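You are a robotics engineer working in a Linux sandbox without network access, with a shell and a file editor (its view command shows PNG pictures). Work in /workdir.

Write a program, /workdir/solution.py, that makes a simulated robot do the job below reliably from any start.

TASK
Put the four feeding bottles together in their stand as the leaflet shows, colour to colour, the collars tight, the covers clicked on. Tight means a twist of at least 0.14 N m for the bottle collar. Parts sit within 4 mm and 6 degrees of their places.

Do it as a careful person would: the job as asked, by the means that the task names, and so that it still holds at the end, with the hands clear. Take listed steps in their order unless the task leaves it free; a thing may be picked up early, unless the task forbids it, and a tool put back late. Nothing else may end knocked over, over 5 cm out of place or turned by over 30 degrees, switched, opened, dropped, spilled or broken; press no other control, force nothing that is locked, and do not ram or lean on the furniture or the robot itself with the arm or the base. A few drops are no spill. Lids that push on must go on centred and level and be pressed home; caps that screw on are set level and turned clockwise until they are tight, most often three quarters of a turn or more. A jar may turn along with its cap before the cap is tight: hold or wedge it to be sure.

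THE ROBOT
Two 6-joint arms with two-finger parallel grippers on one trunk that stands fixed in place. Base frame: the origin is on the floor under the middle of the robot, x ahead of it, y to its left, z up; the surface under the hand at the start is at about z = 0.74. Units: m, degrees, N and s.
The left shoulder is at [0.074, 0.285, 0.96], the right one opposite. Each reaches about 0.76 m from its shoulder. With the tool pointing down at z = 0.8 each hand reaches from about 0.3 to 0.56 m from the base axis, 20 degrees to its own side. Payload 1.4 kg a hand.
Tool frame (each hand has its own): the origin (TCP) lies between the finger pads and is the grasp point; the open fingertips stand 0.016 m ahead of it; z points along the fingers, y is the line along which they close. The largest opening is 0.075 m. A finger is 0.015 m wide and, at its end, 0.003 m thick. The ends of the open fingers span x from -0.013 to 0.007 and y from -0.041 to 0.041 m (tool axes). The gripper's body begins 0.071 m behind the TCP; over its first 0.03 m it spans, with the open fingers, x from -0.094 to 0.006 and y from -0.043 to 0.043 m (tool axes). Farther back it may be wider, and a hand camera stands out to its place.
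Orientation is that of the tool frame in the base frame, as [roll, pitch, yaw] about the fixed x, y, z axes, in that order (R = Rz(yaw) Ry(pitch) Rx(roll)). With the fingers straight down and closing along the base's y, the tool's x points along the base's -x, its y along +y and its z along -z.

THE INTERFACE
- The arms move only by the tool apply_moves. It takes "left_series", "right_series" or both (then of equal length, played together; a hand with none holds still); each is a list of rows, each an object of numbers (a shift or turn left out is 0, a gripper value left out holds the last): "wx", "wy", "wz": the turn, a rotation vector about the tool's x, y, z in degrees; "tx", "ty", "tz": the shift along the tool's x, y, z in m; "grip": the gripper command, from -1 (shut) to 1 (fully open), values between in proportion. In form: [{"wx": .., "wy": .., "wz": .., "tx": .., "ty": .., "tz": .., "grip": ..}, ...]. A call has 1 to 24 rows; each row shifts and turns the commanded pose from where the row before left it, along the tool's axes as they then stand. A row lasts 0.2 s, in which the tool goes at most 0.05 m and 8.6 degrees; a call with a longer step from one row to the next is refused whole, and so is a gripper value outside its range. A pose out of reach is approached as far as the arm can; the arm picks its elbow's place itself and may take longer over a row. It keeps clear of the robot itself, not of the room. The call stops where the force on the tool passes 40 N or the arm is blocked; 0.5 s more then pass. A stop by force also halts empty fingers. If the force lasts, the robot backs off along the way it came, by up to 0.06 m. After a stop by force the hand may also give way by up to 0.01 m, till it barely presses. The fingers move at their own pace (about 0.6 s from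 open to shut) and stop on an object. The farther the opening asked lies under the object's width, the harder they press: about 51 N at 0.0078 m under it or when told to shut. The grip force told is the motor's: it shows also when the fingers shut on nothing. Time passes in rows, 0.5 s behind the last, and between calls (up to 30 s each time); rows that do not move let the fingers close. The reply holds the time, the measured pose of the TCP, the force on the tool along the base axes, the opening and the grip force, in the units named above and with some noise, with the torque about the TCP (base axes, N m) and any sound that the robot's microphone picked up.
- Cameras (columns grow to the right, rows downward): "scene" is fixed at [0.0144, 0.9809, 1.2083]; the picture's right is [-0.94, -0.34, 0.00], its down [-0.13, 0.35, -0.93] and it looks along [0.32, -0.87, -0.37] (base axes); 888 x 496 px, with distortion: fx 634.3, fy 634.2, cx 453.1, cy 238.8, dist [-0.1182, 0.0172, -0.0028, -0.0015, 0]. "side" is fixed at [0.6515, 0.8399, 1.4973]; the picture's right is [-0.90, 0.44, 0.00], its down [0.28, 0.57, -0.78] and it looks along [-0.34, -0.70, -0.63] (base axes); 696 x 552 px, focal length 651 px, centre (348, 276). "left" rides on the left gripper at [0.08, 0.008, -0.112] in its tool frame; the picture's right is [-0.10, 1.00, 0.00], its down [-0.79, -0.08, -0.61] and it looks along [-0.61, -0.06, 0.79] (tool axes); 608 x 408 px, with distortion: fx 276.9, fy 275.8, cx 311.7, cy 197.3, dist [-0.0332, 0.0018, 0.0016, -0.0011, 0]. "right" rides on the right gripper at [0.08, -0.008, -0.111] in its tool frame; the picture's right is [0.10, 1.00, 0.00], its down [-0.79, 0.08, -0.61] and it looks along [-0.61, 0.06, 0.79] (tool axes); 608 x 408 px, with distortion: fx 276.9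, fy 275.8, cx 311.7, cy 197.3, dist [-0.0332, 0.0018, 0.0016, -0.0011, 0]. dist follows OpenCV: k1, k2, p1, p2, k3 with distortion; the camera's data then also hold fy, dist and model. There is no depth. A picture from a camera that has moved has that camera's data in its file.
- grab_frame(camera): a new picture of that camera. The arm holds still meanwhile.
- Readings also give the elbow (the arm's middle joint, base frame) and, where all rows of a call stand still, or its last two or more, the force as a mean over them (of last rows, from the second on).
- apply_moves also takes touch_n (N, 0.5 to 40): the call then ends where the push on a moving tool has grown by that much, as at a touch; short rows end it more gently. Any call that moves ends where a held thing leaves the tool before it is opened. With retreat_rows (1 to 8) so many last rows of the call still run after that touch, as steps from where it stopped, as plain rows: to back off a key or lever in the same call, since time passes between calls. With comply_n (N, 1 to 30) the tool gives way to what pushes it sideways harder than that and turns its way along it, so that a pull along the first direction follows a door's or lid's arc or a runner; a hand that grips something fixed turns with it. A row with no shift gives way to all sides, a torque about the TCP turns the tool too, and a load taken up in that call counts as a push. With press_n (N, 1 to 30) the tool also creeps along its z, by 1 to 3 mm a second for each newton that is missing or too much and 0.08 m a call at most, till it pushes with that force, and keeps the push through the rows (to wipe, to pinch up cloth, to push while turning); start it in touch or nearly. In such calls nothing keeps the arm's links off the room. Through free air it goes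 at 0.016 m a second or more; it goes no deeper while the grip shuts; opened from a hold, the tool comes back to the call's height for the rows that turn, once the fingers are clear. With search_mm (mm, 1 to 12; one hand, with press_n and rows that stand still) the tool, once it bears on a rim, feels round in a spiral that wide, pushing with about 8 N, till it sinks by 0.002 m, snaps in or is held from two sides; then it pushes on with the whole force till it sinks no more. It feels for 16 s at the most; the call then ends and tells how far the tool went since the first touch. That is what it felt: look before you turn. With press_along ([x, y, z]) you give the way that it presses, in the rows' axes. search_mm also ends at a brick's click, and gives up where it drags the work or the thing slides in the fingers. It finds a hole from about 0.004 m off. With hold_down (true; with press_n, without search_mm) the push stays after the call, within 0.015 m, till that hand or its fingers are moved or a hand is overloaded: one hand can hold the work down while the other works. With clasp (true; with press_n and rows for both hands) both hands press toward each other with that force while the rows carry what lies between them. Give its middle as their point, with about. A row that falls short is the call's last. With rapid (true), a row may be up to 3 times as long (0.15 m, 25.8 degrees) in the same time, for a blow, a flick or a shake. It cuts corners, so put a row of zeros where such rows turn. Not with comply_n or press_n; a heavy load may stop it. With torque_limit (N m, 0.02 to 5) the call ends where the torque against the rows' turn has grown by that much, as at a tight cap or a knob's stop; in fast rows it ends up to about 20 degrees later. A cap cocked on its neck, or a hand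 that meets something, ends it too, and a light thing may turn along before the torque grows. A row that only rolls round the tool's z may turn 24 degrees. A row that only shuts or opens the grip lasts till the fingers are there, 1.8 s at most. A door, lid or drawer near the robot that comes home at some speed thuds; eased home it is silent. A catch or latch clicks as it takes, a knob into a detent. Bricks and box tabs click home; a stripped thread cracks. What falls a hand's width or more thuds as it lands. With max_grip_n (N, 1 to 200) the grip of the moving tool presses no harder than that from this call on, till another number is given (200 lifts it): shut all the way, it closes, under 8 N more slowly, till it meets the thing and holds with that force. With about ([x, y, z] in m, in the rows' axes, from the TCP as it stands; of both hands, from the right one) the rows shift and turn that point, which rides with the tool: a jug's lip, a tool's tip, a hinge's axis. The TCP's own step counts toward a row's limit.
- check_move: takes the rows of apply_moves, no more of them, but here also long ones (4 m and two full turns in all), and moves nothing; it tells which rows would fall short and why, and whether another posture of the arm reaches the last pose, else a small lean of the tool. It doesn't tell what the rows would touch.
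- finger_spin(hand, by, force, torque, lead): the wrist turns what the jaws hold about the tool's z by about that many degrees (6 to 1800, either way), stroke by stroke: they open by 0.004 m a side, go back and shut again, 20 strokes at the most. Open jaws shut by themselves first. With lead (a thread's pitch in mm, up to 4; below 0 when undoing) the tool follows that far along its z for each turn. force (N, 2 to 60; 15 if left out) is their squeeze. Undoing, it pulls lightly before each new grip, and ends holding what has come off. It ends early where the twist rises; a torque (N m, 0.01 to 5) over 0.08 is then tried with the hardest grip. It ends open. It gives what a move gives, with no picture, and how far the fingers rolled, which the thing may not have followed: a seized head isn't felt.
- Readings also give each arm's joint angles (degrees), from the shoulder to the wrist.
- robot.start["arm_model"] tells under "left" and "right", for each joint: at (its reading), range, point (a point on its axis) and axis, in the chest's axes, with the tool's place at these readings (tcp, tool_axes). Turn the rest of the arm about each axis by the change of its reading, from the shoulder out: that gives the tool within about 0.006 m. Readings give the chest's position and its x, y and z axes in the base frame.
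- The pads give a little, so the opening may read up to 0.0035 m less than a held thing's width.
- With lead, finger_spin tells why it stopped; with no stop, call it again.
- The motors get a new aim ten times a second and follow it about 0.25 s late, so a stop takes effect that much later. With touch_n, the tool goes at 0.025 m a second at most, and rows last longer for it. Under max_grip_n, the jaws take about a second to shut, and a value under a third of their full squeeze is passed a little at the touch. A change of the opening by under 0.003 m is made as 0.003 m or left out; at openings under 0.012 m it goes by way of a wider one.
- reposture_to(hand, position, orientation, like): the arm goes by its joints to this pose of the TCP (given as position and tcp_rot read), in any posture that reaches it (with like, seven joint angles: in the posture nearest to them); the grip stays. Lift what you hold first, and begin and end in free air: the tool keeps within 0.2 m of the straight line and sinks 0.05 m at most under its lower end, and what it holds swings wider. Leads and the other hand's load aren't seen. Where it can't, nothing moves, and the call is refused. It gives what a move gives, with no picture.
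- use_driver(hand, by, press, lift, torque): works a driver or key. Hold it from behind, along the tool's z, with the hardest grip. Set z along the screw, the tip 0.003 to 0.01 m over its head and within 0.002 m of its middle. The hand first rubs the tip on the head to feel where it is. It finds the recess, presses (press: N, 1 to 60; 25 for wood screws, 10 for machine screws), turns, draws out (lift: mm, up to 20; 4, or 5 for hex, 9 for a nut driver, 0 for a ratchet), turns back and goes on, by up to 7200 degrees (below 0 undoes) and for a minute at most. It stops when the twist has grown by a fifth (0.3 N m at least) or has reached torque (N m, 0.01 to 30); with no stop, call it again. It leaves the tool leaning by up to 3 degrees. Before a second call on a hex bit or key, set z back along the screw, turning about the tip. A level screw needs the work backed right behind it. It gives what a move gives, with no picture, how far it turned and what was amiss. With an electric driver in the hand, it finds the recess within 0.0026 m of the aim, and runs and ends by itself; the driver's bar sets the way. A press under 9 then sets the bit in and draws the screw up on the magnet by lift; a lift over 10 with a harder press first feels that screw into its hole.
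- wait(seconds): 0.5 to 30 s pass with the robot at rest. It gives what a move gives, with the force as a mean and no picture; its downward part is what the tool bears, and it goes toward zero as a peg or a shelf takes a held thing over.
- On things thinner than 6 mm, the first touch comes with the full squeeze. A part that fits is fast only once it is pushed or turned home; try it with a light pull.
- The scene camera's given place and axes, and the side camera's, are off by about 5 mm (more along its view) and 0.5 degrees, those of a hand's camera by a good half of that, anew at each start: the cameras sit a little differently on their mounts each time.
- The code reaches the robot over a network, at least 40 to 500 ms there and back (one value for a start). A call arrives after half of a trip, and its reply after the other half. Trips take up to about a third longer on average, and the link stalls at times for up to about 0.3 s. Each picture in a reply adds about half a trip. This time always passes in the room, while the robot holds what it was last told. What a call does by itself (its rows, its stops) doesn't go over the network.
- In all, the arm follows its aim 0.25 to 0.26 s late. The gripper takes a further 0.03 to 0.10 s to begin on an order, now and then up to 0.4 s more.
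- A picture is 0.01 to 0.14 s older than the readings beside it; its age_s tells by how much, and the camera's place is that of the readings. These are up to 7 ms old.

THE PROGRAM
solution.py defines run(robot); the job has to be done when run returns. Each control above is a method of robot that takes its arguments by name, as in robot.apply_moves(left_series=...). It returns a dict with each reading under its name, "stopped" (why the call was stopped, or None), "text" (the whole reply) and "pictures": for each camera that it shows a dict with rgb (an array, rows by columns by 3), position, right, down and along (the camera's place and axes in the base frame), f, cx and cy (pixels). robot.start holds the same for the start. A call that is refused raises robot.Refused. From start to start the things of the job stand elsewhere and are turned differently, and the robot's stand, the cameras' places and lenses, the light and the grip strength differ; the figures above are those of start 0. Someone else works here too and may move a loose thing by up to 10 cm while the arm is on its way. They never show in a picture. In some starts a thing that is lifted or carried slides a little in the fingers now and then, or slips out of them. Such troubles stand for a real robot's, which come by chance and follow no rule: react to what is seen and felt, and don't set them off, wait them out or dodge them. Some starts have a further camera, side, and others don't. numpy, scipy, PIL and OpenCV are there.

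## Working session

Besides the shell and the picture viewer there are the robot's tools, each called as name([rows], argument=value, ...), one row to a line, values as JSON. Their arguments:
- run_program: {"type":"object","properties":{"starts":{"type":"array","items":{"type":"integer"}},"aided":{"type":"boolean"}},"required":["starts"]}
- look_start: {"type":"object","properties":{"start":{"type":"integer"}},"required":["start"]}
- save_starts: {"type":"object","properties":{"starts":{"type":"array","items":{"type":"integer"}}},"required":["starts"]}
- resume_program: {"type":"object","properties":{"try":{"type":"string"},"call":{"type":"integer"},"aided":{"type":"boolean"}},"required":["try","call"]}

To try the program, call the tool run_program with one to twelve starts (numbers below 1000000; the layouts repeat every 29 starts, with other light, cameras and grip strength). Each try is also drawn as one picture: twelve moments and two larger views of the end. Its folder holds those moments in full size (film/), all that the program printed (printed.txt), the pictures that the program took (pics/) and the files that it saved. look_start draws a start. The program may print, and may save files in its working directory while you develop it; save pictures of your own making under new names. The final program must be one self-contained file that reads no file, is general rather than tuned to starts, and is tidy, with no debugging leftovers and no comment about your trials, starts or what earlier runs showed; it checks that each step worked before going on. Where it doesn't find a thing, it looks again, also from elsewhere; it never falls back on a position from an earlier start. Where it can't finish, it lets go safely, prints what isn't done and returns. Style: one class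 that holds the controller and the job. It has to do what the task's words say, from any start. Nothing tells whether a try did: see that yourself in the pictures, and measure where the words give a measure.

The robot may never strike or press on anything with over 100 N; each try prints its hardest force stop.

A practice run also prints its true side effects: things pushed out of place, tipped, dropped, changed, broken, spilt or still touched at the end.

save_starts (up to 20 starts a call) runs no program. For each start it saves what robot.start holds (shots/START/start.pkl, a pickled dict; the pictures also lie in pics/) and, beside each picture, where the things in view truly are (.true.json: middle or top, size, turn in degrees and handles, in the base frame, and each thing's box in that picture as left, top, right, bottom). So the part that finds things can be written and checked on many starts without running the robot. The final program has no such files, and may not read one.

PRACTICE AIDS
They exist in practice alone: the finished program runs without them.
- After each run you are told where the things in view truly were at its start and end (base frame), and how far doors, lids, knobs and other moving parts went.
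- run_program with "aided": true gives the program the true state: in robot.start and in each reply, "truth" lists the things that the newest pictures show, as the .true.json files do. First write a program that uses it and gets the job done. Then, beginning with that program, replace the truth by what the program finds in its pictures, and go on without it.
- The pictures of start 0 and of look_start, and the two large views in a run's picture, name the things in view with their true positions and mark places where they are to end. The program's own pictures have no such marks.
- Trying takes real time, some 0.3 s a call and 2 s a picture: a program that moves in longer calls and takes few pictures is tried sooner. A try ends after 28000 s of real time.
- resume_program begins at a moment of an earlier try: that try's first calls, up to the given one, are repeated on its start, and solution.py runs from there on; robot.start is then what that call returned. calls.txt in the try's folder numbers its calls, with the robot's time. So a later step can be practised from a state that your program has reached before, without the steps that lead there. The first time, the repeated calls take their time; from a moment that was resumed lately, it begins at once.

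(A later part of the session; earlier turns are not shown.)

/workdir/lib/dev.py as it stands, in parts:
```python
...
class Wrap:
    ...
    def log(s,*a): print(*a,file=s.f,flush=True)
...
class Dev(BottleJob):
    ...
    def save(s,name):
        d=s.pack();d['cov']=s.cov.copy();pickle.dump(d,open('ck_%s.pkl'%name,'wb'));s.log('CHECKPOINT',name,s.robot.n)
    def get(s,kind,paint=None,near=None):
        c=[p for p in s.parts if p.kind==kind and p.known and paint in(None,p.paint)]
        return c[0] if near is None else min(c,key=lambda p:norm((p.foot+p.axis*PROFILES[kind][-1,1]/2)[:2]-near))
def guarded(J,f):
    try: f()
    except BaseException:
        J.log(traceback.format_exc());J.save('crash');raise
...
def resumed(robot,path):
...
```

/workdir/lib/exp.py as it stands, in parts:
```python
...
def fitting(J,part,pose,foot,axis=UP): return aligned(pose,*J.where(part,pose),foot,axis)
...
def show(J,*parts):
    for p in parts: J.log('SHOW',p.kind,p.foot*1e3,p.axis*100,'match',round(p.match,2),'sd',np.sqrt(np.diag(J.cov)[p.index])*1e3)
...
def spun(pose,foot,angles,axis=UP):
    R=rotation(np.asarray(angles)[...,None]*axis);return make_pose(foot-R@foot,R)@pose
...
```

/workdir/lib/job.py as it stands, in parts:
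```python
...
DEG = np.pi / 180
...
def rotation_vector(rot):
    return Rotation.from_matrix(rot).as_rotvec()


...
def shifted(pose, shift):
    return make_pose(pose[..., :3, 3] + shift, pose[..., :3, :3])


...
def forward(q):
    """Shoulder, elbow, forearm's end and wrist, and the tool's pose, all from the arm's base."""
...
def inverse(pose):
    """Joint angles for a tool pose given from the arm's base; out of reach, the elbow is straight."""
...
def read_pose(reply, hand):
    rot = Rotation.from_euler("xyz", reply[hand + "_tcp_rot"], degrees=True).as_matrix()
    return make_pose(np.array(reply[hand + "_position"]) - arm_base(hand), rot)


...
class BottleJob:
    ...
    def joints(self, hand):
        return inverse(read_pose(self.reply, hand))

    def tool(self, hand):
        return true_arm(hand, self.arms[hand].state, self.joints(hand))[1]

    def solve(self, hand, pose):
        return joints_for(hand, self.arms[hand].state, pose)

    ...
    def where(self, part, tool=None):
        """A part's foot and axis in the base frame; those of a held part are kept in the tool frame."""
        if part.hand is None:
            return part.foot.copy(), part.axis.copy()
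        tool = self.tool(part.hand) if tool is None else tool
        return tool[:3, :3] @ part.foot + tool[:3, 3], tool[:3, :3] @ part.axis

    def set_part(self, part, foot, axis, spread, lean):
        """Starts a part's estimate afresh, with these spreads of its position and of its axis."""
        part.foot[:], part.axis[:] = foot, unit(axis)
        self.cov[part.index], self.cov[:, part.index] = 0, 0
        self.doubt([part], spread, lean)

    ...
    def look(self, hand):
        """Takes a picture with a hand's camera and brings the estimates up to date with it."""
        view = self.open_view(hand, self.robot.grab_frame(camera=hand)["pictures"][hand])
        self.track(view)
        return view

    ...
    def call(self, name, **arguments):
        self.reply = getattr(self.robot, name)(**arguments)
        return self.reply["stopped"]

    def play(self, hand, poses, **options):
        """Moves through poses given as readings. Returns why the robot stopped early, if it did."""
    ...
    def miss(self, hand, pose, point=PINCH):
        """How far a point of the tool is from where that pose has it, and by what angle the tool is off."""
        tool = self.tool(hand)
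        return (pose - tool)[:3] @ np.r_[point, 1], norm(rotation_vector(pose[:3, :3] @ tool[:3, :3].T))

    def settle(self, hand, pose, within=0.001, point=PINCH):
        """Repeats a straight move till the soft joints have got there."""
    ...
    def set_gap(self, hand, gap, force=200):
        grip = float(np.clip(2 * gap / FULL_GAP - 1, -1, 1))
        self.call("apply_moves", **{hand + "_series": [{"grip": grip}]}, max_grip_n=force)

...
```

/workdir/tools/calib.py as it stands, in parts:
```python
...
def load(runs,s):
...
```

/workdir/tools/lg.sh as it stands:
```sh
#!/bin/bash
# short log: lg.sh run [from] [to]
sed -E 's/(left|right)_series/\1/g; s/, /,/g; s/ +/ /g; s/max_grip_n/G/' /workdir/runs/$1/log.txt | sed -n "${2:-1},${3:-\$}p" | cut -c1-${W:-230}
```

resume_program(try="013_start0", call=195, aided=true)

```text
start 0: the program ran to its end; ended at 309 s after 45 calls; force stops 0; side effects: feed green collar is still touched; picture: runs/014_start0/film.png
truly, at the start (base frame, m): bottle stand middle [0.485, 0.007, 0.758], turned 92.0 degrees; feeding bottle middle [0.377, 0.393, 0.802], turned 113.0 degrees; vent tube middle [0.35, 0.144, 0.751], turned 105.0 degrees; latex teat middle [0.261, -0.043, 0.76], turned -26.0 degrees; feeding bottle middle [0.267, 0.358, 0.802], turned 8.0 degrees; vent tube middle [0.261, 0.285, 0.755], turned -76.0 degrees; latex teat middle [0.266, -0.214, 0.76], turned -95.0 degrees; feeding bottle middle [0.33, 0.531, 0.802], turned 142.0 degrees; vent tube middle [0.315, 0.022, 0.751], turned -99.0 degrees; latex teat middle [0.255, -0.343, 0.76], turned -34.0 degrees; feeding bottle middle [0.578, 0.316, 0.802], turned 16.0 degrees; vent tube middle [0.218, 0.085, 0.751], turned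 -172.0 degrees; latex teat middle [0.429, -0.444, 0.76], turned -121.0 degrees; bottle collar middle [0.461, -0.371, 0.75], turned 150.0 degrees; teat cover middle [0.522, -0.462, 0.765], turned -146.0 degrees; bottle collar middle [0.592, -0.362, 0.75], turned -1.0 degrees
truly, at the end (base frame, m): bottle stand middle [0.485, 0.007, 0.758], turned 92.0 degrees; feeding bottle middle [0.377, 0.393, 0.802], turned 113.0 degrees; vent tube middle [0.478, 0.144, 0.831], turned -12.0 degrees; latex teat middle [0.478, 0.144, 0.894], turned -101.0 degrees; feeding bottle middle [0.267, 0.358, 0.802], turned 8.0 degrees; vent tube middle [0.261, 0.285, 0.755], turned -76.0 degrees; latex teat middle [0.266, -0.214, 0.76], turned -95.0 degrees; feeding bottle middle [0.33, 0.531, 0.802], turned 142.0 degrees; vent tube middle [0.315, 0.022, 0.751], turned -99.0 degrees; latex teat middle [0.255, -0.343, 0.76], turned -34.0 degrees; feeding bottle middle [0.478, 0.143, 0.81], turned -118.0 degrees; vent tube middle [0.218, 0.085, 0.751], turned -172.0 degrees; latex teat middle [0.429, -0.444, 0.76], turned -121.0 degrees; bottle collar middle [0.461, -0.371, 0.75], turned 150.0 degrees; teat cover middle [0.522, -0.462, 0.765], turned -146.0 degrees; bottle collar middle [0.592, -0.362, 0.75], turned -1.0 degrees
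```

```bash
cd /workdir; W=200 tools/lg.sh 014_start0 | grep -v '^miss\|look'
```

```text
 #196 240.2 left=8 [0.4785,0.1429,0.8798] [-178.4,24.3,-177.9] F[-3.6,1.8,3.5] T[-0.02,0.04,0.08] g46.5/24
at [ 1.17 -0.74 0.29] [ -0.57 -0.19 100. ] [(-42.0,1)]
 #198 243.0 left=8 [0.4782,0.1426,0.881] [-176.8,26.3,133.0] F[-4.2,1.0,4.0] T[0.01,0.02,0.06] g46.5/23
at [ 2.33 -1.89 -0.39] [-0.93 0.68 99.99] [(-43.0,2)]
 #200 245.8 left=8 [0.4762,0.1427,0.8825] [-177.1,27.8,82.9] F[-4.0,0.7,3.2] T[-0.01,0.03,0.04] g46.5/24
at [ 0.61 -2.31 -0.71] [ -0.88 -0.19 100. ] [(-46.0,3)]
CHECKPOINT s0 201
 #202 247.2 left=1 G=200 [0.4732,0.1444,0.87] [-175.6,27.3,83.1] F[0.9,0.8,0.3] T[0.04,0.02,0.01] g57.5/0
 #203 252.4 left=22 [0.4769,0.1459,0.8691] [178.2,23.7,-129.7] F[-5.6,3.6,-0.7] T[-0.05,-0.01,-0.07] g57.5/0
SHOW collar [483.29 146.68 862.52] [ 0.88 0.47 100. ] match 0.99 sd [1.3 1.28 0.37 6.6 6.92 0. ]
SHOW bottle [484.28 146.78 748.31] [ -0.15 0.32 100. ] match 0.76 sd [1.29 1.27 0.1 1.15 1.17 0. ]
 #205 253.7 left=1 [0.4779,0.1451,0.8761] [179.1,23.5,-129.1] F[0.0,0.2,-1.3] T[-0.01,-0.07,0.01] g57.5/0
 #206 254.6 left=1 [0.4778,0.1452,0.8797] [179.5,23.6,-128.9] F[6.0,-3.7,0.4] T[0.0,0.02,0.02] g57.5/0
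 #207 256.1 left=1 G=15 [0.4768,0.1445,0.8808] [179.5,23.8,-128.6] F[-4.1,2.7,0.2] T[0.02,-0.03,-0.06] g47.3/15
 #208 258.4 left=8 [0.4774,0.1434,0.8794] [-178.4,24.2,-178.1] F[0.5,-0.7,-0.7] T[-0.01,0.03,0.1] g47.3/15
at [ 0.01 -1.36 -0.88] [ 0.77 -0.18 100. ] [(-97.0,0)]
 #210 261.2 left=8 [0.475,0.1446,0.8802] [-176.8,25.4,132.4] F[-1.8,0.6,-0.9] T[-0.03,-0.03,0.05] g47.3/14
at [-0.94 1.22 0.08] [ 0.46 -1.32 99.99] [(-147.0,0)]
 #212 264.1 left=8 [0.4758,0.1451,0.8823] [-177.5,27.4,82.7] F[0.0,0.0,-0.1] T[0.06,0.02,0.03] g47.3/15
at [ 1.84 0.74 -0.62] [-1.57 -1.34 99.98] [(163.0,1)]
CHECKPOINT s1 213
 #214 265.7 left=1 G=200 [0.4745,0.145,0.8811] [-177.3,27.3,82.8] F[-0.4,-0.5,-0.2] T[0.02,-0.01,-0.02] g58.2/0
 #215 270.8 left=22 [0.4737,0.1456,0.8788] [179.3,23.5,-128.8] F[-6.6,2.4,-0.7] T[-0.01,0.0,-0.01] g58.2/0
SHOW collar [483.59 146.83 863.17] [ 0.55 1.11 99.99] match 0.98 sd [1.11 1.1 0.36 7.95 6.68 0. ]
SHOW bottle [484.89 147.42 748.37] [ -0.23 0.21 100. ] match 0.74 sd [1.09 1.08 0.1 1.05 1.04 0. ]
 #217 272.1 left=1 [0.4764,0.1437,0.88] [179.4,23.5,-128.8] F[-1.8,0.6,-0.6] T[0.0,0.0,-0.03] g58.2/0
 #218 273.9 left=1 G=15 [0.4769,0.1429,0.879] [179.3,23.8,-128.9] F[0.8,0.1,-0.1] T[0.0,-0.02,0.0] g46.8/14
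 #219 276.1 left=8 [0.478,0.1438,0.878] [-179.2,24.0,-178.6] F[2.7,-1.0,1.0] T[0.02,0.03,0.11] g46.8/14
at [ 1.15 0.29 -0.95] [ 1.2 -0.27 99.99] [(115.0,0)]
 #221 278.8 left=8 [0.4761,0.1433,0.8788] [-177.2,24.9,131.9] F[-2.5,0.7,-0.3] T[0.06,-0.04,0.04] g46.8/14
at [ 1.14 0.25 -0.8 ] [ 1.54 -1.44 99.98] [(65.0,0)]
 #223 281.7 left=8 [0.4756,0.1434,0.8804] [-177.3,27.1,82.5] F[-6.5,1.3,0.4] T[0.02,-0.05,0.08] g46.8/14
at [ 2.16 -0.47 -1.46] [-0.13 -1.99 99.98] [(15.0,0)]
CHECKPOINT s2 224
 #225 283.2 left=1 G=200 [0.4723,0.1443,0.8794] [-176.5,27.4,83.1] F[-3.0,0.0,-0.7] T[0.0,-0.05,0.02] g58.0/0
 #226 288.4 left=22 [0.4733,0.1439,0.8806] [179.1,22.7,-129.2] F[-0.1,0.8,-1.5] T[-0.06,0.0,0.03] g58.0/0
SHOW collar [484.07 147.22 862.33] [ 0.53 0.66 100. ] match 1.0 sd [0.99 0.99 0.36 7.63 7.03 0. ]
SHOW bottle [485.18 147.45 748.51] [ -0.2 0.05 100. ] match 0.67 sd [0.96 0.95 0.09 0.94 0.92 0. ]
 #228 289.7 left=1 [0.4753,0.1433,0.8798] [179.4,23.0,-129.0] F[1.4,-0.3,0.1] T[-0.01,0.06,0.0] g58.0/0
 #229 291.4 left=1 G=15 [0.4754,0.1433,0.88] [179.4,23.0,-128.9] F[-1.3,0.7,0.1] T[-0.01,0.04,0.0] g46.8/14
 #230 293.6 left=8 [0.4771,0.1436,0.8792] [-178.6,23.9,-178.2] F[2.8,-1.3,2.0] T[0.06,-0.01,0.05] g46.8/14
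at [ 1.51 0.17 -0.5 ] [ 0.78 0.2 100. ] [(-33.0,0)]
 #232 296.4 left=8 [0.4751,0.1422,0.8797] [-177.2,25.5,132.0] F[-2.1,1.5,2.5] T[-0.02,-0.03,-0.01] g46.8/14
at [ 0.94 -0.68 -0.35] [ 0.4 -1.37 99.99] [(-75.0,0)]
 #234 299.3 left=8 [0.4755,0.144,0.8819] [-177.9,27.2,82.3] F[-3.6,1.2,0.8] T[0.01,-0.03,0.04] g46.8/14
at [ 2.49 -0.03 -0.6 ] [-1.7 -2.05 99.96] [(-125.0,1)]
CHECKPOINT s3 235
 #236 300.9 left=1 G=200 [0.474,0.1439,0.8809] [-177.3,27.9,82.6] F[-1.5,0.1,1.8] T[0.0,-0.07,0.0] g58.0/0
 #237 305.9 left=22 [0.4718,0.1438,0.8769] [178.8,22.5,-129.5] F[-1.6,1.5,-0.7] T[-0.06,0.01,-0.02] g58.0/0
SHOW collar [484.3 147.7 862.26] [ 0.83 0.76 99.99] match 0.98 sd [0.93 0.93 0.4 7.72 7.03 0. ]
SHOW bottle [485.45 147.42 748.6 ] [ -0.18 -0.05 100. ] match 0.35 sd [0.87 0.86 0.09 0.89 0.86 0. ]
 #239 307.4 left=1 [0.4777,0.1452,0.8804] [179.4,23.7,-128.2] F[2.8,-1.9,-0.3] T[0.01,0.04,-0.01] g58.0/0
 #240 309.1 left=1 G=15 [0.4768,0.1446,0.8794] [179.2,23.7,-128.5] F[-0.7,0.1,0.8] T[0.02,-0.03,0.04] g46.8/14
```

```bash
cd /workdir; cat > solution.py <<'EOF'
import sys;sys.path.insert(0,'/workdir/lib')
from exp import *
def run(robot):
    J=resumed(robot,'/workdir/runs/014_start0/ck_s3.pkl');guarded(J,lambda:go(J))
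def go(J):
    b=J.get('bottle','green');c=J.get('collar','green');h='left'
    foot=J.where(c)[0];foot[:2]=b.foot[:2];B=spun(fitting(J,c,J.tool(h),foot),foot,150*DEG)
    def arc(a0,a1,dz0,dz1,rate=7,**k):
        n=int(abs(a1-a0)/rate)+1;s=np.arange(1,n+1)/n
        P=shifted(spun(B,foot,(a0+s*(a1-a0))*DEG),(dz0+s*(dz1-dz0))[:,None]*UP);return J.play(h,forward(J.solve(h,P))[1],**k)
    J.set_gap(h,.058);arc(-150,-70,0,0);J.settle(h,spun(B,foot,-70*DEG));J.call('wait',seconds=1);J.set_gap(h,0,25)
    cmd=read_pose(J.reply,h);D=[]
    def raw(P):
        nonlocal cmd
        s=np.linalg.inv(cmd)@P;cmd=P
        J.call('apply_moves',left_series=[dict(zip(("tx","ty","tz","wx","wy","wz"),np.r_[s[:3,3],rotation_vector(s[:3,:3])/DEG].tolist()))]);D.append((cmd,{k:v for k,v in J.reply.items() if k not in('pictures','truth')}))
    for k in range(5): raw(shifted(cmd,-.004*UP))
    for k in range(3): raw(cmd);J.call('wait',seconds=1.5)
    for k in range(3): raw(shifted(cmd,-.004*UP))
    for k in range(8): raw(shifted(cmd,.004*UP))
    pickle.dump(D,open('k.pkl','wb'))
EOF
```

```text
(no output)
```

resume_program(try="014_start0", call=235, aided=true)

```text
start 0: the program ran to its end; ended at 333 s after 29 calls; force stops 0; side effects: feed green collar is still touched; picture: runs/015_start0/film.png
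truly, at the start (base frame, m): bottle stand middle [0.485, 0.007, 0.758], turned 92.0 degrees; feeding bottle middle [0.377, 0.393, 0.802], turned 113.0 degrees; vent tube middle [0.35, 0.144, 0.751], turned 105.0 degrees; latex teat middle [0.261, -0.043, 0.76], turned -26.0 degrees; feeding bottle middle [0.267, 0.358, 0.802], turned 8.0 degrees; vent tube middle [0.261, 0.285, 0.755], turned -76.0 degrees; latex teat middle [0.266, -0.214, 0.76], turned -95.0 degrees; feeding bottle middle [0.33, 0.531, 0.802], turned 142.0 degrees; vent tube middle [0.315, 0.022, 0.751], turned -99.0 degrees; latex teat middle [0.255, -0.343, 0.76], turned -34.0 degrees; feeding bottle middle [0.578, 0.316, 0.802], turned 16.0 degrees; vent tube middle [0.218, 0.085, 0.751], turned -172.0 degrees; latex teat middle [0.429, -0.444, 0.76], turned -121.0 degrees; bottle collar middle [0.461, -0.371, 0.75], turned 150.0 degrees; teat cover middle [0.522, -0.462, 0.765], turned -146.0 degrees; bottle collar middle [0.592, -0.362, 0.75], turned -1.0 degrees
truly, at the end (base frame, m): bottle stand middle [0.485, 0.007, 0.758], turned 92.0 degrees; feeding bottle middle [0.377, 0.393, 0.802], turned 113.0 degrees; vent tube middle [0.48, 0.139, 0.833], turned -15.0 degrees; latex teat middle [0.483, 0.137, 0.897], turned -106.0 degrees; feeding bottle middle [0.267, 0.358, 0.802], turned 8.0 degrees; vent tube middle [0.261, 0.285, 0.755], turned -76.0 degrees; latex teat middle [0.266, -0.214, 0.76], turned -95.0 degrees; feeding bottle middle [0.33, 0.531, 0.802], turned 142.0 degrees; vent tube middle [0.315, 0.022, 0.751], turned -99.0 degrees; latex teat middle [0.255, -0.343, 0.76], turned -34.0 degrees; feeding bottle middle [0.479, 0.141, 0.813], turned -119.0 degrees;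 vent tube middle [0.218, 0.085, 0.751], turned -172.0 degrees; latex teat middle [0.429, -0.444, 0.76], turned -121.0 degrees; bottle collar middle [0.461, -0.371, 0.75], turned 150.0 degrees; teat cover middle [0.522, -0.462, 0.765], turned -146.0 degrees; bottle collar middle [0.592, -0.362, 0.75], turned -1.0 degrees
```

```bash
cd /workdir; cat > tools/stiff.py <<'EOF'
import sys;sys.path.insert(0,'/workdir/lib')
from devtools import *
def jac(q):
    T=forward(q)[1];N=forward(q+1e-6*np.eye(6))[1];return np.c_[N[:,:3,3]-T[:3,3],rotation_vector(N[:,:3,:3]@T[:3,:3].T)].T/1e-6
for cmd,r in pickle.load(open(sys.argv[1],'rb')):
    h='left';T=read_pose(r,h);q=inverse(T);w=np.r_[r[h+'_force'],r[h+'_torque']];tau=-jac(q).T@w
    print('%.1f'%r['time_s'],'dp',(cmd-T)[:3,3]*1e3,'F',w[:3],'dq',(inverse(cmd)-q)/DEG,'tau',tau)
EOF
python3 tools/stiff.py runs/015_start0/k.pkl | sed 's/  */ /g'; grep wait runs/015_start0/log.txt | cut -c1-120
```

```text
310.4 dp [-0.1 0. -3.6] F [ 2.4 -1.2 2.1] dq [-0. 0.23 0.51 -0.74 -0. -0. ] tau [ 0.15 1.03 1.39 0.68 -0.09 0. ]
311.3 dp [-1.9 1.6 -7.5] F [-1.9 0.5 2.5] dq [ 0.16 0.51 0.87 -0.78 0.14 0.04] tau [ 0.14 0.82 0.06 -0.39 -0.06 -0.04]
312.1 dp [ -5.7 2.5 -11.7] F [ 1.6 -0.5 3.6] dq [ 0.1 0.78 1.19 -0.38 0.1 -0.11] tau [ 0. 1.61 1.56 0.57 -0. -0.05]
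313.3 dp [ -7.5 1.1 -15.7] F [ 3.9 -0.5 5.1] dq [-0.14 1.38 1.05 -0.13 0.1 -0.16] tau [-0.43 2.37 2.65 1.12 0.14 -0.01]
314.2 dp [ -8.1 2.3 -19.4] F [-0.3 -0.4 7.4] dq [-0.02 1.7 1.36 -0.47 0.12 -0.14] tau [ 0.24 3.12 2.19 0.43 -0.1 0.01]
315.1 dp [ -8.3 2.2 -19.5] F [-0.2 0.8 6.6] dq [-0.04 1.75 1.28 -0.34 0.11 -0.16] tau [-0.31 2.74 1.83 0.29 0.11 -0.03]
318.1 dp [ -8.5 2.2 -19.5] F [ 0. -0.5 5.7] dq [-0.05 1.71 1.34 -0.36 0.11 -0.17] tau [ 0.23 2.39 1.74 0.36 -0.07 -0.01]
321.2 dp [ -8.6 2.2 -19.5] F [0.2 0.4 6.7] dq [-0.05 1.77 1.22 -0.2 0.11 -0.18] tau [-0.18 2.8 1.99 0.39 0.08 -0.05]
324.3 dp [-11.1 2.8 -23.2] F [0.2 0.6 5.1] dq [-0.04 2.07 1.44 -0.03 0.23 -0.18] tau [-0.31 2.1 1.47 0.26 0.09 0. ]
325.1 dp [-16. 4.5 -27. ] F [-1.2 0.1 6.6] dq [-0.04 2.35 1.48 1.06 0.27 -0.19] tau [ 0.17 2.71 1.63 0.16 -0.05 -0.02]
326.0 dp [-17.9 4.5 -30.7] F [-0.7 0.8 9.2] dq [-0.08 2.67 1.72 0.99 0.36 -0.24] tau [-0.26 3.9 2.56 0.46 0.13 -0.02]
326.9 dp [-18.1 4.6 -27. ] F [0.6 0.8 6.3] dq [-0.08 2.37 1.25 1.87 0.37 -0.23] tau [-0.46 2.8 2.11 0.59 0.17 -0.03]
327.8 dp [-18.4 4.3 -23.2] F [ 1.9 -0.7 4.5] dq [-0.13 2. 0.88 2.6 0.34 -0.28] tau [-0. 2.19 2.12 0.88 0.01 -0.01]
328.7 dp [-17.2 4.2 -19.4] F [-1.6 1.1 3. ] dq [-0.09 1.64 0.65 2.8 0.35 -0.24] tau [-0.22 1.29 0.48 -0.07 0.13 -0.06]
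329.5 dp [-15.9 3.3 -15.5] F [-2.7 1.1 1.5] dq [-0.18 1.21 0.56 2.72 0.24 -0.22] tau [-0.06 0.62 -0.25 -0.36 0.03 0. ]
330.4 dp [-14.2 3.4 -11.8] F [-0.7 1.1 1.3] dq [-0.11 0.87 0.34 2.77 0.21 -0.24] tau [-0.38 0.61 0.21 -0.02 0.18 -0.05]
331.3 dp [-10. 3.4 -8.3] F [ 1.9 -0.9 -0.3] dq [ 0.03 0.61 0.24 2.04 0.1 -0.19] tau [ 0.12 0.2 0.73 0.63 -0.06 -0.02]
332.1 dp [-6.6 1.8 -4.1] F [-5.3 1.3 0. ] dq [-0.06 0.25 0.1 1.44 -0.02 -0.17] tau [ 0.31 -0.26 -1.53 -1.1 -0.12 0.01]
333.0 dp [-5.3 0.4 -2. ] F [-1.9 0.5 0.4] dq [-0.17 0.08 0. 1.21 0.01 -0.08] tau [ 0.04 0.18 -0.32 -0.27 -0.02 0.05]
  #241 308.1 wait seconds=1 [0.4767, 0.1422, 0.8801] [-177.8, 25.3, 161.8] F[1.1, -0.4, -0.9] T[-0.01, 0.01, -0.04] g58.
  #249 317.3 wait seconds=1.5 [0.4845, 0.1401, 0.8801] [-177.6, 27.9, 161.8] F[0.1, 1.0, 6.1] T[0.03, 0.12, 0.02] g46.5/
  #251 320.3 wait seconds=1.5 [0.4846, 0.1401, 0.8801] [-177.6, 28.0, 161.8] F[-0.5, 0.4, 6.4] T[0.02, 0.04, 0.01] g46.5
  #253 323.4 wait seconds=1.5 [0.4847, 0.1401, 0.8801] [-177.6, 28.0, 161.8] F[-0.4, 0.1, 6.3] T[0.03, 0.12, 0.02] g46.5
```

```bash
cd /workdir; cat >> lib/exp.py <<'EOF'
KJ=np.array([80,80,80,10,10,10.])
def bearing(J,h,poses,point,push):
    q=J.solve(h,poses);z=lambda q:(forward(q)[1]@np.r_[point,1])[...,2]
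    dz=(z(q[:,None]+1e-6*np.eye(6))-z(q)[:,None])/1e-6
    return q,q-np.reshape(push,(-1,1))*dz/KJ
def push_through(J,h,poses,point,push,**k):
    q,qc=bearing(J,h,poses,point,push);P=forward(qc)[1];st=J.play(h,P,**k)
    if not st: J.arms[h].aim=P[-1]
    J.log('   dev',(J.joints(h)-q[-1])/DEG,'ff',(qc-q)[-1]/DEG,'miss',J.miss(h,poses[-1],point)[0]*1e3);return st
EOF
cat > solution.py <<'EOF'
import sys;sys.path.insert(0,'/workdir/lib')
from exp import *
def run(robot):
    J=resumed(robot,'/workdir/runs/014_start0/ck_s3.pkl');guarded(J,lambda:go(J))
def go(J):
    b=J.get('bottle','green');c=J.get('collar','green');h='left'
    foot=J.where(c)[0];foot[:2]=b.foot[:2];B=spun(fitting(J,c,J.tool(h),foot),foot,150*DEG);pt=c.foot.copy()
    def arc(a0,a1,dz,p0,p1,n):
        s=np.arange(1,n+1)/n;return push_through(J,h,shifted(spun(B,foot,(a0+s*(a1-a0))*DEG),dz*UP),pt,p0+s*(p1-p0))
    def tell():
        J.look(h);J.log('   bottle',[(t['yaw'],t['tilt']) for t in J.robot.truth if t['name']=='feeding bottle' and t['centre'][2]>.805])
    dz=0;P=12
    for stroke in range(4):
        f,a=J.where(c);J.set_gap(h,.058);c.hand=None;J.arms[h].held=None;J.set_part(c,f,UP,.002,.02)
        J.play(h,forward(J.solve(h,shifted(spun(B,foot,np.linspace(-143,0,21)*DEG),dz*UP)))[1]);J.look(h);show(J,c);dz=c.foot[2]-foot[2]
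        J.settle(h,shifted(B,dz*UP),.0015);J.set_gap(h,0,25)
        t=np.linalg.inv(J.tool(h));f=t[:3,:3]@c.foot+t[:3,3];a=t[:3,:3]@c.axis;c.hand=h;J.arms[h].held=c;J.set_part(c,f,a,.001,.01)
        arc(0,0,dz,0,P,5)
        for k in range(3): arc(-50*k,-50*k-50,dz,P,P,8);tell()
        arc(-150,-150,dz,P,0,5);J.save('p%d'%stroke)
EOF
```

```text
(no output)
```

resume_program(try="014_start0", call=235, aided=true)

```text
start 0: the program ran to its end; ended at 384 s after 56 calls; force stops 0; side effects: feed green collar is still touched; picture: runs/016_start0/film.png
truly, at the start (base frame, m): bottle stand middle [0.485, 0.007, 0.758], turned 92.0 degrees; feeding bottle middle [0.377, 0.393, 0.802], turned 113.0 degrees; vent tube middle [0.35, 0.144, 0.751], turned 105.0 degrees; latex teat middle [0.261, -0.043, 0.76], turned -26.0 degrees; feeding bottle middle [0.267, 0.358, 0.802], turned 8.0 degrees; vent tube middle [0.261, 0.285, 0.755], turned -76.0 degrees; latex teat middle [0.266, -0.214, 0.76], turned -95.0 degrees; feeding bottle middle [0.33, 0.531, 0.802], turned 142.0 degrees; vent tube middle [0.315, 0.022, 0.751], turned -99.0 degrees; latex teat middle [0.255, -0.343, 0.76], turned -34.0 degrees; feeding bottle middle [0.578, 0.316, 0.802], turned 16.0 degrees; vent tube middle [0.218, 0.085, 0.751], turned -172.0 degrees; latex teat middle [0.429, -0.444, 0.76], turned -121.0 degrees; bottle collar middle [0.461, -0.371, 0.75], turned 150.0 degrees; teat cover middle [0.522, -0.462, 0.765], turned -146.0 degrees; bottle collar middle [0.592, -0.362, 0.75], turned -1.0 degrees
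truly, at the end (base frame, m): bottle stand middle [0.485, 0.007, 0.758], turned 92.0 degrees; feeding bottle middle [0.377, 0.393, 0.802], turned 113.0 degrees; vent tube middle [0.476, 0.14, 0.831], turned 111.0 degrees; latex teat middle [0.476, 0.14, 0.894], turned 22.0 degrees; feeding bottle middle [0.267, 0.358, 0.802], turned 8.0 degrees; vent tube middle [0.261, 0.285, 0.755], turned -76.0 degrees; latex teat middle [0.266, -0.214, 0.76], turned -95.0 degrees; feeding bottle middle [0.33, 0.531, 0.802], turned 142.0 degrees; vent tube middle [0.315, 0.022, 0.751], turned -99.0 degrees; latex teat middle [0.255, -0.343, 0.76], turned -34.0 degrees; feeding bottle middle [0.477, 0.141, 0.81], turned 5.0 degrees; vent tube middle [0.218, 0.085, 0.751], turned -172.0 degrees; latex teat middle [0.429, -0.444, 0.76], turned -121.0 degrees; bottle collar middle [0.461, -0.371, 0.75], turned 150.0 degrees; teat cover middle [0.522, -0.462, 0.765], turned -146.0 degrees; bottle collar middle [0.592, -0.362, 0.75], turned -1.0 degrees
```

```bash
cd /workdir; W=200 tools/lg.sh 016_start0 | grep -v '^miss\|look\|left=1 \|left=2' | sed -E 's/\[0\.4[^F]*F/F/'
```

```text
SHOW collar [484.55 147.25 862.54] [ 0.52 1.13 99.99] match 0.99 sd [0.91 0.91 0.34 7.5 6.78 0. ]
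 #244 312.6 left=5 F[-4.2,1.7,9.1] T[0.02,-0.15,0.04] g46.8/25
 dev [ 0.18 0.03 0.54 -0.01 0.04 -0.07] ff [ 0. 3.65 2.24 0.87 2.02 -0.05] miss [ 2.09 -2.34 2.74]
 #245 314.8 left=8 F[0.5,-0.6,11.6] T[-0.08,-0.11,0.05] g46.8/25
 dev [-0.16 0.38 0. 0.41 -1.03 -0.5 ] ff [0. 3.66 2.57 4.02 0.45 0.09] miss [ 1.62 -2.34 3.08]
 bottle [(-123.0,1)]
 #247 317.6 left=8 F[-1.6,0.2,10.0] T[-0.09,-0.1,0.07] g46.8/26
 dev [ 0.01 -0.11 0.74 -0.93 -0.85 -0.28] ff [ 0. 3.62 2.5 3.4 -1.71 0.2 ] miss [-0.84 -2.46 2.29]
 bottle [(-124.0,0)]
 #249 320.4 left=8 F[-5.4,1.3,10.2] T[0.0,-0.09,0.02] g46.8/25
 dev [ 0.13 0.07 0.34 -0.74 -0.86 -0.29] ff [ 0. 3.6 2.11 -0.27 -2.88 0.18] miss [-2.28 -3.3 2.43]
 bottle [(-125.0,0)]
 #251 322.6 left=5 F[-6.3,1.6,0.3] T[-0.05,-0.04,0.0] g46.8/25
 dev [-0.24 -0.09 0.24 -0.38 -0.37 -0.02] ff [0. 0. 0. 0. 0. 0.] miss [-0.26 0.82 0.54]
CHECKPOINT p0 251
SHOW collar [484.05 146.72 862.71] [ 0.33 0.98 99.99] match 0.95 sd [0.85 0.85 0.41 7.47 7.39 0. ]
 #258 333.8 left=5 F[-4.1,2.8,12.1] T[0.1,-0.04,0.05] g46.3/24
 dev [-0.14 0.09 0.32 -0.09 0.07 0.26] ff [ 0. 3.64 2.23 0.79 2.01 -0.06] miss [1.94 0.48 2.14]
 #259 336.0 left=8 F[-0.4,-0.8,11.5] T[0.05,-0.13,0.09] g46.3/25
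 dev [-0.16 0.43 -0.07 0.19 -0.98 -0.25] ff [0. 3.65 2.56 3.96 0.45 0.08] miss [ 0.48 -1.94 2.83]
 bottle [(-126.0,0)]
 #261 338.7 left=8 F[-1.1,0.9,11.8] T[-0.05,-0.14,0.04] g46.3/24
 dev [-0.2 0.23 0.31 -0.53 -1.16 -0.02] ff [ 0. 3.63 2.5 3.44 -1.66 0.19] miss [-0.87 -1.94 3.13]
 bottle [(-126.0,0)]
 #263 341.5 left=8 F[-3.2,-0.1,9.1] T[0.0,-0.18,0.05] g46.3/25
 dev [-0.2 0.36 -0.01 -0.57 -1. 0.13] ff [ 0. 3.6 2.11 -0.26 -2.91 0.18] miss [-2.47 -1.09 3.14]
 bottle [(-127.0,1)]
 #265 343.6 left=5 F[-1.3,0.6,0.4] T[0.02,-0.05,0.0] g46.3/25
 dev [-0.07 0.3 -0.37 -0.21 -0.35 0.02] ff [0. 0. 0. 0. 0. 0.] miss [-2.39 0.05 0.8 ]
CHECKPOINT p1 265
SHOW collar [484.86 147.04 861. ] [ 0.4 0.92 99.99] match 0.97 sd [0.8 0.8 0.4 7.55 7.09 0. ]
 #271 354.1 left=5 F[2.3,-0.9,11.9] T[-0.01,-0.04,-0.02] g46.8/26
 dev [-0.09 0.51 -0.37 0.34 0.06 0.08] ff [ 0. 3.64 2.23 0.81 2.01 -0.06] miss [0.77 0.6 2.31]
 #272 356.4 left=8 F[0.4,-0.7,11.8] T[-0.03,-0.01,0.03] g46.8/25
 dev [-0.11 0.37 0.14 -0.09 -0.77 -0.27] ff [0. 3.65 2.56 3.97 0.45 0.08] miss [ 0.42 -1.64 3.2 ]
 bottle [(-128.0,0)]
 #274 359.1 left=8 F[-2.6,0.5,10.7] T[-0.03,-0.03,0.1] g46.8/26
 dev [-0.21 0.25 0.4 -1.13 -1.12 -0.58] ff [ 0. 3.62 2.5 3.43 -1.67 0.19] miss [-2.41 -0.75 3.1 ]
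 bottle [(-157.0,0)]
 #276 361.8 left=8 F[-3.7,-0.1,10.0] T[0.01,-0.08,0.06] g46.8/25
 dev [-0.2 0.38 -0.11 -0.89 -1.07 -0.47] ff [ 0. 3.6 2.11 -0.26 -2.9 0.18] miss [-3.79 -0.87 2.9 ]
 bottle [(153.0,0)]
 #278 363.9 left=5 F[-5.0,0.0,-1.5] T[0.05,-0.07,0.03] g46.8/25
 dev [ 0.06 0.22 -0.07 -0.53 -0.41 0.08] ff [0. 0. 0. 0. 0. 0.] miss [-2.88 -1.14 1.53]
CHECKPOINT p2 278
SHOW collar [486.02 147.9 859.23] [ 0.19 0.72 100. ] match 0.99 sd [0.78 0.77 0.37 7.44 7.17 0. ]
 #284 374.3 left=5 F[1.0,0.2,13.0] T[-0.01,-0.03,0.02] g46.8/25
 dev [ 0.05 0.45 -0.28 0.22 0.24 -0.14] ff [ 0. 3.65 2.24 0.87 2. -0.05] miss [0.3 0.34 2.26]
 #285 376.6 left=8 F[2.4,-1.1,12.0] T[-0.07,-0.07,0.2] g46.8/25
 dev [ 0.03 0.19 0.16 0. -1.12 -1. ] ff [0. 3.66 2.56 4.02 0.44 0.09] miss [-0.11 -3.11 1.98]
 bottle [(106.0,0)]
 #287 379.3 left=8 F[-0.5,0.2,9.8] T[-0.15,-0.03,0.12] g46.8/25
 dev [-0.21 0.1 0.29 -0.72 -1.09 -1.12] ff [ 0. 3.63 2.5 3.47 -1.67 0.18] miss [-1.12 -0.62 1.8 ]
 bottle [(56.0,0)]
 #289 382.0 left=8 F[-5.1,0.8,10.8] T[-0.03,-0.01,0.08] g46.8/25
 dev [-0.11 -0.04 0.12 -0.88 -1.18 -1.08] ff [ 0. 3.6 2.11 -0.24 -2.88 0.17] miss [-3.09 -2.15 0.78]
 bottle [(6.0,0)]
 #291 384.1 left=5 F[-6.4,1.1,-1.3] T[0.08,-0.06,0.02] g46.8/25
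 dev [-0.07 -0.14 0.06 -0.5 -0.4 -0.42] ff [0. 0. 0. 0. 0. 0.] miss [-1.9 -0.26 -0.56]
CHECKPOINT p3 291
```

```bash
cd /workdir; grep -h "stopped" runs/010_start0/log.txt | head -1 | sed 's/.*stopped/stopped/'; cat > solution.py <<'EOF'
import sys;sys.path.insert(0,'/workdir/lib')
from exp import *
def run(robot):
    J=resumed(robot,'/workdir/runs/016_start0/ck_p3.pkl');guarded(J,lambda:go(J))
def go(J):
    b=J.get('bottle','green');c=J.get('collar','green');h='left'
    foot=J.where(c)[0];foot[:2]=b.foot[:2];B=spun(fitting(J,c,J.tool(h),foot),foot,150*DEG);pt=c.foot.copy()
    def arc(a0,a1,dz,p0,p1,n,**k):
        s=np.arange(1,n+1)/n;return push_through(J,h,shifted(spun(B,foot,(a0+s*(a1-a0))*DEG),dz*UP),pt,p0+s*(p1-p0),**k)
    def tell():
        J.look(h);R=J.tool(h)[:3,:3]@B[:3,:3].T;a=rotation_vector(R)[2]/DEG
        y=[(t['yaw'],t['tilt']) for t in J.robot.truth if t['name']=='feeding bottle' and t['centre'][2]>.805];J.log('   bottle',y,'tool %.1f'%a,'rel %.1f'%((y[0][0]-a)%360))
    dz=0
    for stroke,P in enumerate((20,30,30)):
        f,a=J.where(c);J.set_gap(h,.058);c.hand=None;J.arms[h].held=None;J.set_part(c,f,UP,.002,.02)
        J.play(h,forward(J.solve(h,shifted(spun(B,foot,np.linspace(-143,0,21)*DEG),dz*UP)))[1]);J.look(h);show(J,c);dz=c.foot[2]-foot[2]
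        J.settle(h,shifted(B,dz*UP),.0015);J.set_gap(h,0,40)
        t=np.linalg.inv(J.tool(h));f=t[:3,:3]@c.foot+t[:3,3];a=t[:3,:3]@c.axis;c.hand=h;J.arms[h].held=c;J.set_part(c,f,a,.001,.01)
        arc(0,0,dz,0,P,8);tell()
        if stroke==2: arc(0,-100,dz,P,P,20,torque_limit=.15);tell();J.call('wait',seconds=1);return
        for k in range(5): arc(-30*k,-30*k-30,dz,P,P,5);tell()
        arc(-150,-150,dz,P,0,6);J.save('q%d'%stroke)
EOF
```

```text
stopped in row 3 (left hand): the force on the tool changed by as much as was asked; the commanded pose now lies on the row's line, as far along as the tool got
```

resume_program(try="016_start0", call=291, aided=true)

```text
start 0: the program ran to its end; ended at 449 s after 49 calls; force stops 0; side effects: feed green collar is still touched; picture: runs/017_start0/film.png
truly, at the start (base frame, m): bottle stand middle [0.485, 0.007, 0.758], turned 92.0 degrees; feeding bottle middle [0.377, 0.393, 0.802], turned 113.0 degrees; vent tube middle [0.35, 0.144, 0.751], turned 105.0 degrees; latex teat middle [0.261, -0.043, 0.76], turned -26.0 degrees; feeding bottle middle [0.267, 0.358, 0.802], turned 8.0 degrees; vent tube middle [0.261, 0.285, 0.755], turned -76.0 degrees; latex teat middle [0.266, -0.214, 0.76], turned -95.0 degrees; feeding bottle middle [0.33, 0.531, 0.802], turned 142.0 degrees; vent tube middle [0.315, 0.022, 0.751], turned -99.0 degrees; latex teat middle [0.255, -0.343, 0.76], turned -34.0 degrees; feeding bottle middle [0.578, 0.316, 0.802], turned 16.0 degrees; vent tube middle [0.218, 0.085, 0.751], turned -172.0 degrees; latex teat middle [0.429, -0.444, 0.76], turned -121.0 degrees; bottle collar middle [0.461, -0.371, 0.75], turned 150.0 degrees; teat cover middle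 [0.522, -0.462, 0.765], turned -146.0 degrees; bottle collar middle [0.592, -0.362, 0.75], turned -1.0 degrees
truly, at the end (base frame, m): bottle stand middle [0.486, 0.007, 0.758], turned 91.0 degrees; feeding bottle middle [0.377, 0.393, 0.802], turned 113.0 degrees; vent tube middle [0.478, 0.142, 0.831], turned -177.0 degrees; latex teat middle [0.479, 0.142, 0.894], turned 93.0 degrees; feeding bottle middle [0.267, 0.358, 0.802], turned 8.0 degrees; vent tube middle [0.261, 0.285, 0.755], turned -76.0 degrees; latex teat middle [0.266, -0.214, 0.76], turned -95.0 degrees; feeding bottle middle [0.33, 0.531, 0.802], turned 142.0 degrees; vent tube middle [0.315, 0.022, 0.751], turned -99.0 degrees; latex teat middle [0.255, -0.343, 0.76], turned -34.0 degrees; feeding bottle middle [0.478, 0.142, 0.81], turned 77.0 degrees; vent tube middle [0.218, 0.085, 0.751], turned -172.0 degrees; latex teat middle [0.429, -0.444, 0.76], turned -121.0 degrees; bottle collar middle [0.461, -0.371, 0.75], turned 150.0 degrees; teat cover middle [0.522, -0.462, 0.765], turned -146.0 degrees; bottle collar middle [0.592, -0.362, 0.75], turned -1.0 degrees
```

```bash
cd /workdir; W=400 tools/lg.sh 017_start0 | grep -v '^miss\|look\|left=1 \|left=21' | sed -E 's/\[0\.4[^F]*F/F/; s/ff \[[^]]*\]//' | tr '\n' ' ' | sed 's/ #/\n#/g; s/  */ /g'
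```

```text
SHOW collar [485.94 147.72 859.5 ] [ 0.79 0.61 100. ] match 0.96 sd [0.74 0.74 0.34 7.53 7.34 0. ] 
#297 394.9 left=8 F[0.7,-0.9,21.5] T[0.04,0.05,0.01] g46.0/39 dev [-0.06 0.34 -0.1 0.34 -0.08 -0.23] miss [ 1.36 -0.31 2.12] bottle [(5.0,0)] tool 0.1 rel 4.9 
#299 397.0 left=5 F[1.0,-0.9,19.0] T[-0.02,-0.15,0.11] g46.0/39 dev [-0.31 0.41 -0.23 0.31 -1.69 -1.16] miss [-0.73 -2.14 1.37] bottle [(-20.0,0)] tool -28.6 rel 8.6 
#301 399.1 left=5 F[-3.4,-0.9,19.5] T[-0.14,-0.32,0.26] g46.0/39 dev [-0.11 0.33 -0.24 -0.06 -1.47 -1.55] miss [-2.02 -1.83 0.92] bottle [(-45.0,1)] tool -58.2 rel 13.2 
#303 401.2 left=5 F[-1.1,-1.0,19.7] T[-0.17,-0.22,0.22] g46.0/39 dev [-0.11 0.06 0.12 -0.88 -1.41 -1.61] miss [-3.26 -1.35 0.26] bottle [(-75.0,1)] tool -88.2 rel 13.2 
#305 403.4 left=5 F[-1.6,0.3,20.4] T[-0.11,-0.08,0.11] g46.0/39 dev [-0.27 0.16 -0.29 -0.74 -1.21 -1.76] miss [-3.5 0.16 -0.25] bottle [(-105.0,0)] tool -118.4 rel 13.4 
#307 405.6 left=5 F[-0.4,0.8,19.0] T[-0.1,-0.09,0.05] g46.0/39 dev [-0.25 -0.21 0.02 -1.01 -0.65 -1.32] miss [-3.37 0.83 -1.19] bottle [(-136.0,0)] tool -149.1 rel 13.1 
#309 407.9 left=6 F[1.8,-0.5,2.3] T[0.04,0.02,0.0] g46.0/39 dev [-0.13 -0.52 0.21 -0.8 0.11 -0.79] miss [-2.13 2.06 -3.14] CHECKPOINT q0 309 SHOW collar [486.29 147.26 859.74] [ 0.71 0.7 100. ] match 0.99 sd [0.71 0.71 0.33 6.83 7.12 0. ] 
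#317 420.3 left=9 F[0.2,0.4,27.1] T[0.05,-0.09,0.03] g46.8/40 dev [-0.03 0.66 0.46 0.49 0.25 -0.02] miss [ 5.68 -1.47 7.32] bottle [(-136.0,0)] tool -0.0 rel 224.0 
#319 422.4 left=5 F[1.5,-2.5,27.3] T[0.04,-0.22,0.23] g46.8/40 dev [-0.21 0.76 0.62 0.72 -1.21 -1.42] miss [ 6.13 -4.09 8.79] bottle [(-164.0,0)] tool -28.4 rel 224.4 
#321 424.4 left=5 F[-1.1,-0.8,26.8] T[-0.09,-0.3,0.26] g46.8/40 dev [ 0.02 0.78 0.51 0.53 -1.38 -1.4 ] miss [ 4.95 -5.43 8.97] bottle [(169.0,0)] tool -58.1 rel 227.1 
#323 426.5 left=5 F[-1.5,0.3,26.0] T[-0.17,-0.22,0.22] g46.8/40 dev [-0.11 0.68 0.69 0.05 -1.75 -1.47] miss [ 4.37 -5.11 9.04] bottle [(139.0,0)] tool -88.0 rel 227.0 
#325 428.7 left=5 F[-2.5,-0.4,26.6] T[-0.14,-0.17,0.18] g46.8/40 dev [-0.15 0.57 0.75 -0.39 -1.73 -1.66] miss [ 3.43 -4.6 8.53] bottle [(109.0,0)] tool -118.1 rel 227.1 
#327 430.9 left=5 F[-1.0,-0.4,26.8] T[-0.06,-0.08,0.12] g46.8/39 dev [-0.09 0.27 1.03 -1.33 -1.57 -1.63] miss [ 0.25 -4.43 7.47] bottle [(79.0,0)] tool -148.6 rel 227.6 
#329 433.4 left=7 F[-0.9,-0.1,0.5] T[0.05,-0.03,0.0] g46.8/39 dev [-0.15 -0.44 0.29 -0.39 -0.31 -0.27] miss [-0.61 0.37 -1.86] CHECKPOINT q1 329 SHOW collar [485.6 147.71 859.77] [ 0.28 1.1 99.99] match 0.97 sd [0.69 0.69 0.35 7.61 7.29 0. ] 
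#336 445.8 left=9 F[1.0,-0.5,27.4] T[-0.04,-0.18,-0.01] g46.8/40 dev [-0.1 1.08 0.38 0.35 0.15 -0.46] miss [ 5.17 -0.88 9.95] bottle [(78.0,0)] tool 0.3 rel 77.7 
#338 447.3 left=20 torque_limit=0.15 F[-3.4,2.2,-0.2] T[0.03,-0.09,-0.06] g46.8/40 stopped in row 2 (left hand): the torque grew by the amount asked; the commanded pose is now the measured one dev [ -7.35 8.26 -14.96 22.21 -41.77 -101.82] miss [-0.51 -3.07 -2.64] bottle [(77.0,1)] tool -0.7 rel 77.7 
#340 449.3 wait seconds=1 F[-1.4,0.1,3.1] T[0.03,-0.08,0.0] g46.8/40 [0.2208,-0.521,1.0156] [179.7,9.9,125.2] F[0.4,-1.1,-0.2] T[-0.03,-0.01,0.02] g74.9/0 
```

```bash
cd /workdir; cat > solution.py <<'EOF'
import sys;sys.path.insert(0,'/workdir/lib')
from exp import *
def run(robot):
    J=resumed(robot,'/workdir/runs/017_start0/ck_q1.pkl');guarded(J,lambda:go(J))
def go(J):
    b=J.get('bottle','green');c=J.get('collar','green');h='left'
    foot=J.where(c)[0];foot[:2]=b.foot[:2];foot[2]=.8595;B=spun(fitting(J,c,J.tool(h),foot),foot,150*DEG);pt=c.foot.copy()
    def arc(a0,a1,p0,p1,n,**k):
        s=np.arange(1,n+1)/n;return push_through(J,h,spun(B,foot,(a0+s*(a1-a0))*DEG),pt,p0+s*(p1-p0),**k)
    def ang(): return rotation_vector(J.tool(h)[:3,:3]@B[:3,:3].T)[2]/DEG
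    def back():
        J.set_gap(h,.058);J.play(h,forward(J.solve(h,spun(B,foot,np.linspace(ang(),-20,21)*DEG)))[1]);J.settle(h,spun(B,foot,-20*DEG),.0015);J.set_gap(h,0,40)
    for P,limits in ((0,(.03,.06,.1)),(12,(.06,.1,.14,.18,.22)),(20,(.1,.14,.18,.22,.26,.3)),(28,(.14,.18,.22,.26,.3,.35))):
        back();free=0
        for L in limits:
            a=ang()
            if a<-105: back();a=ang()
            arc(a,a,0,P,7);st=arc(a,a-35,P,P,10,torque_limit=L);J.log('RESULT P',P,'limit',L,'stop',bool(st),'turned %.1f'%(ang()-a))
            if not st:
                arc(a-35,a-35,P,0,6);free+=1
                if free==2: break
EOF
```

```text
(no output)
```

resume_program(try="017_start0", call=329, aided=true)

```text
start 0: the program ran to its end; ended at 553 s after 55 calls; force stops 0; side effects: feed green collar is still touched; picture: runs/018_start0/film.png
truly, at the start (base frame, m): bottle stand middle [0.485, 0.007, 0.758], turned 92.0 degrees; feeding bottle middle [0.377, 0.393, 0.802], turned 113.0 degrees; vent tube middle [0.35, 0.144, 0.751], turned 105.0 degrees; latex teat middle [0.261, -0.043, 0.76], turned -26.0 degrees; feeding bottle middle [0.267, 0.358, 0.802], turned 8.0 degrees; vent tube middle [0.261, 0.285, 0.755], turned -76.0 degrees; latex teat middle [0.266, -0.214, 0.76], turned -95.0 degrees; feeding bottle middle [0.33, 0.531, 0.802], turned 142.0 degrees; vent tube middle [0.315, 0.022, 0.751], turned -99.0 degrees; latex teat middle [0.255, -0.343, 0.76], turned -34.0 degrees; feeding bottle middle [0.578, 0.316, 0.802], turned 16.0 degrees; vent tube middle [0.218, 0.085, 0.751], turned -172.0 degrees; latex teat middle [0.429, -0.444, 0.76], turned -121.0 degrees; bottle collar middle [0.461,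 -0.371, 0.75], turned 150.0 degrees; teat cover middle [0.522, -0.462, 0.765], turned -146.0 degrees; bottle collar middle [0.592, -0.362, 0.75], turned -1.0 degrees
truly, at the end (base frame, m): bottle stand middle [0.488, 0.007, 0.758], turned 91.0 degrees; feeding bottle middle [0.377, 0.393, 0.802], turned 113.0 degrees; vent tube middle [0.482, 0.142, 0.832], turned -116.0 degrees; latex teat middle [0.483, 0.142, 0.895], turned 155.0 degrees; feeding bottle middle [0.267, 0.358, 0.802], turned 8.0 degrees; vent tube middle [0.261, 0.285, 0.755], turned -76.0 degrees; latex teat middle [0.266, -0.214, 0.76], turned -95.0 degrees; feeding bottle middle [0.33, 0.531, 0.802], turned 142.0 degrees; vent tube middle [0.315, 0.022, 0.751], turned -99.0 degrees; latex teat middle [0.255, -0.343, 0.76], turned -34.0 degrees; feeding bottle middle [0.482, 0.142, 0.811], turned 138.0 degrees; vent tube middle [0.218, 0.085, 0.751], turned -172.0 degrees; latex teat middle [0.429, -0.444, 0.76], turned -121.0 degrees; bottle collar middle [0.461, -0.371, 0.75], turned 150.0 degrees; teat cover middle [0.522, -0.462, 0.765], turned -146.0 degrees; bottle collar middle [0.592, -0.362, 0.75], turned -1.0 degrees
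```

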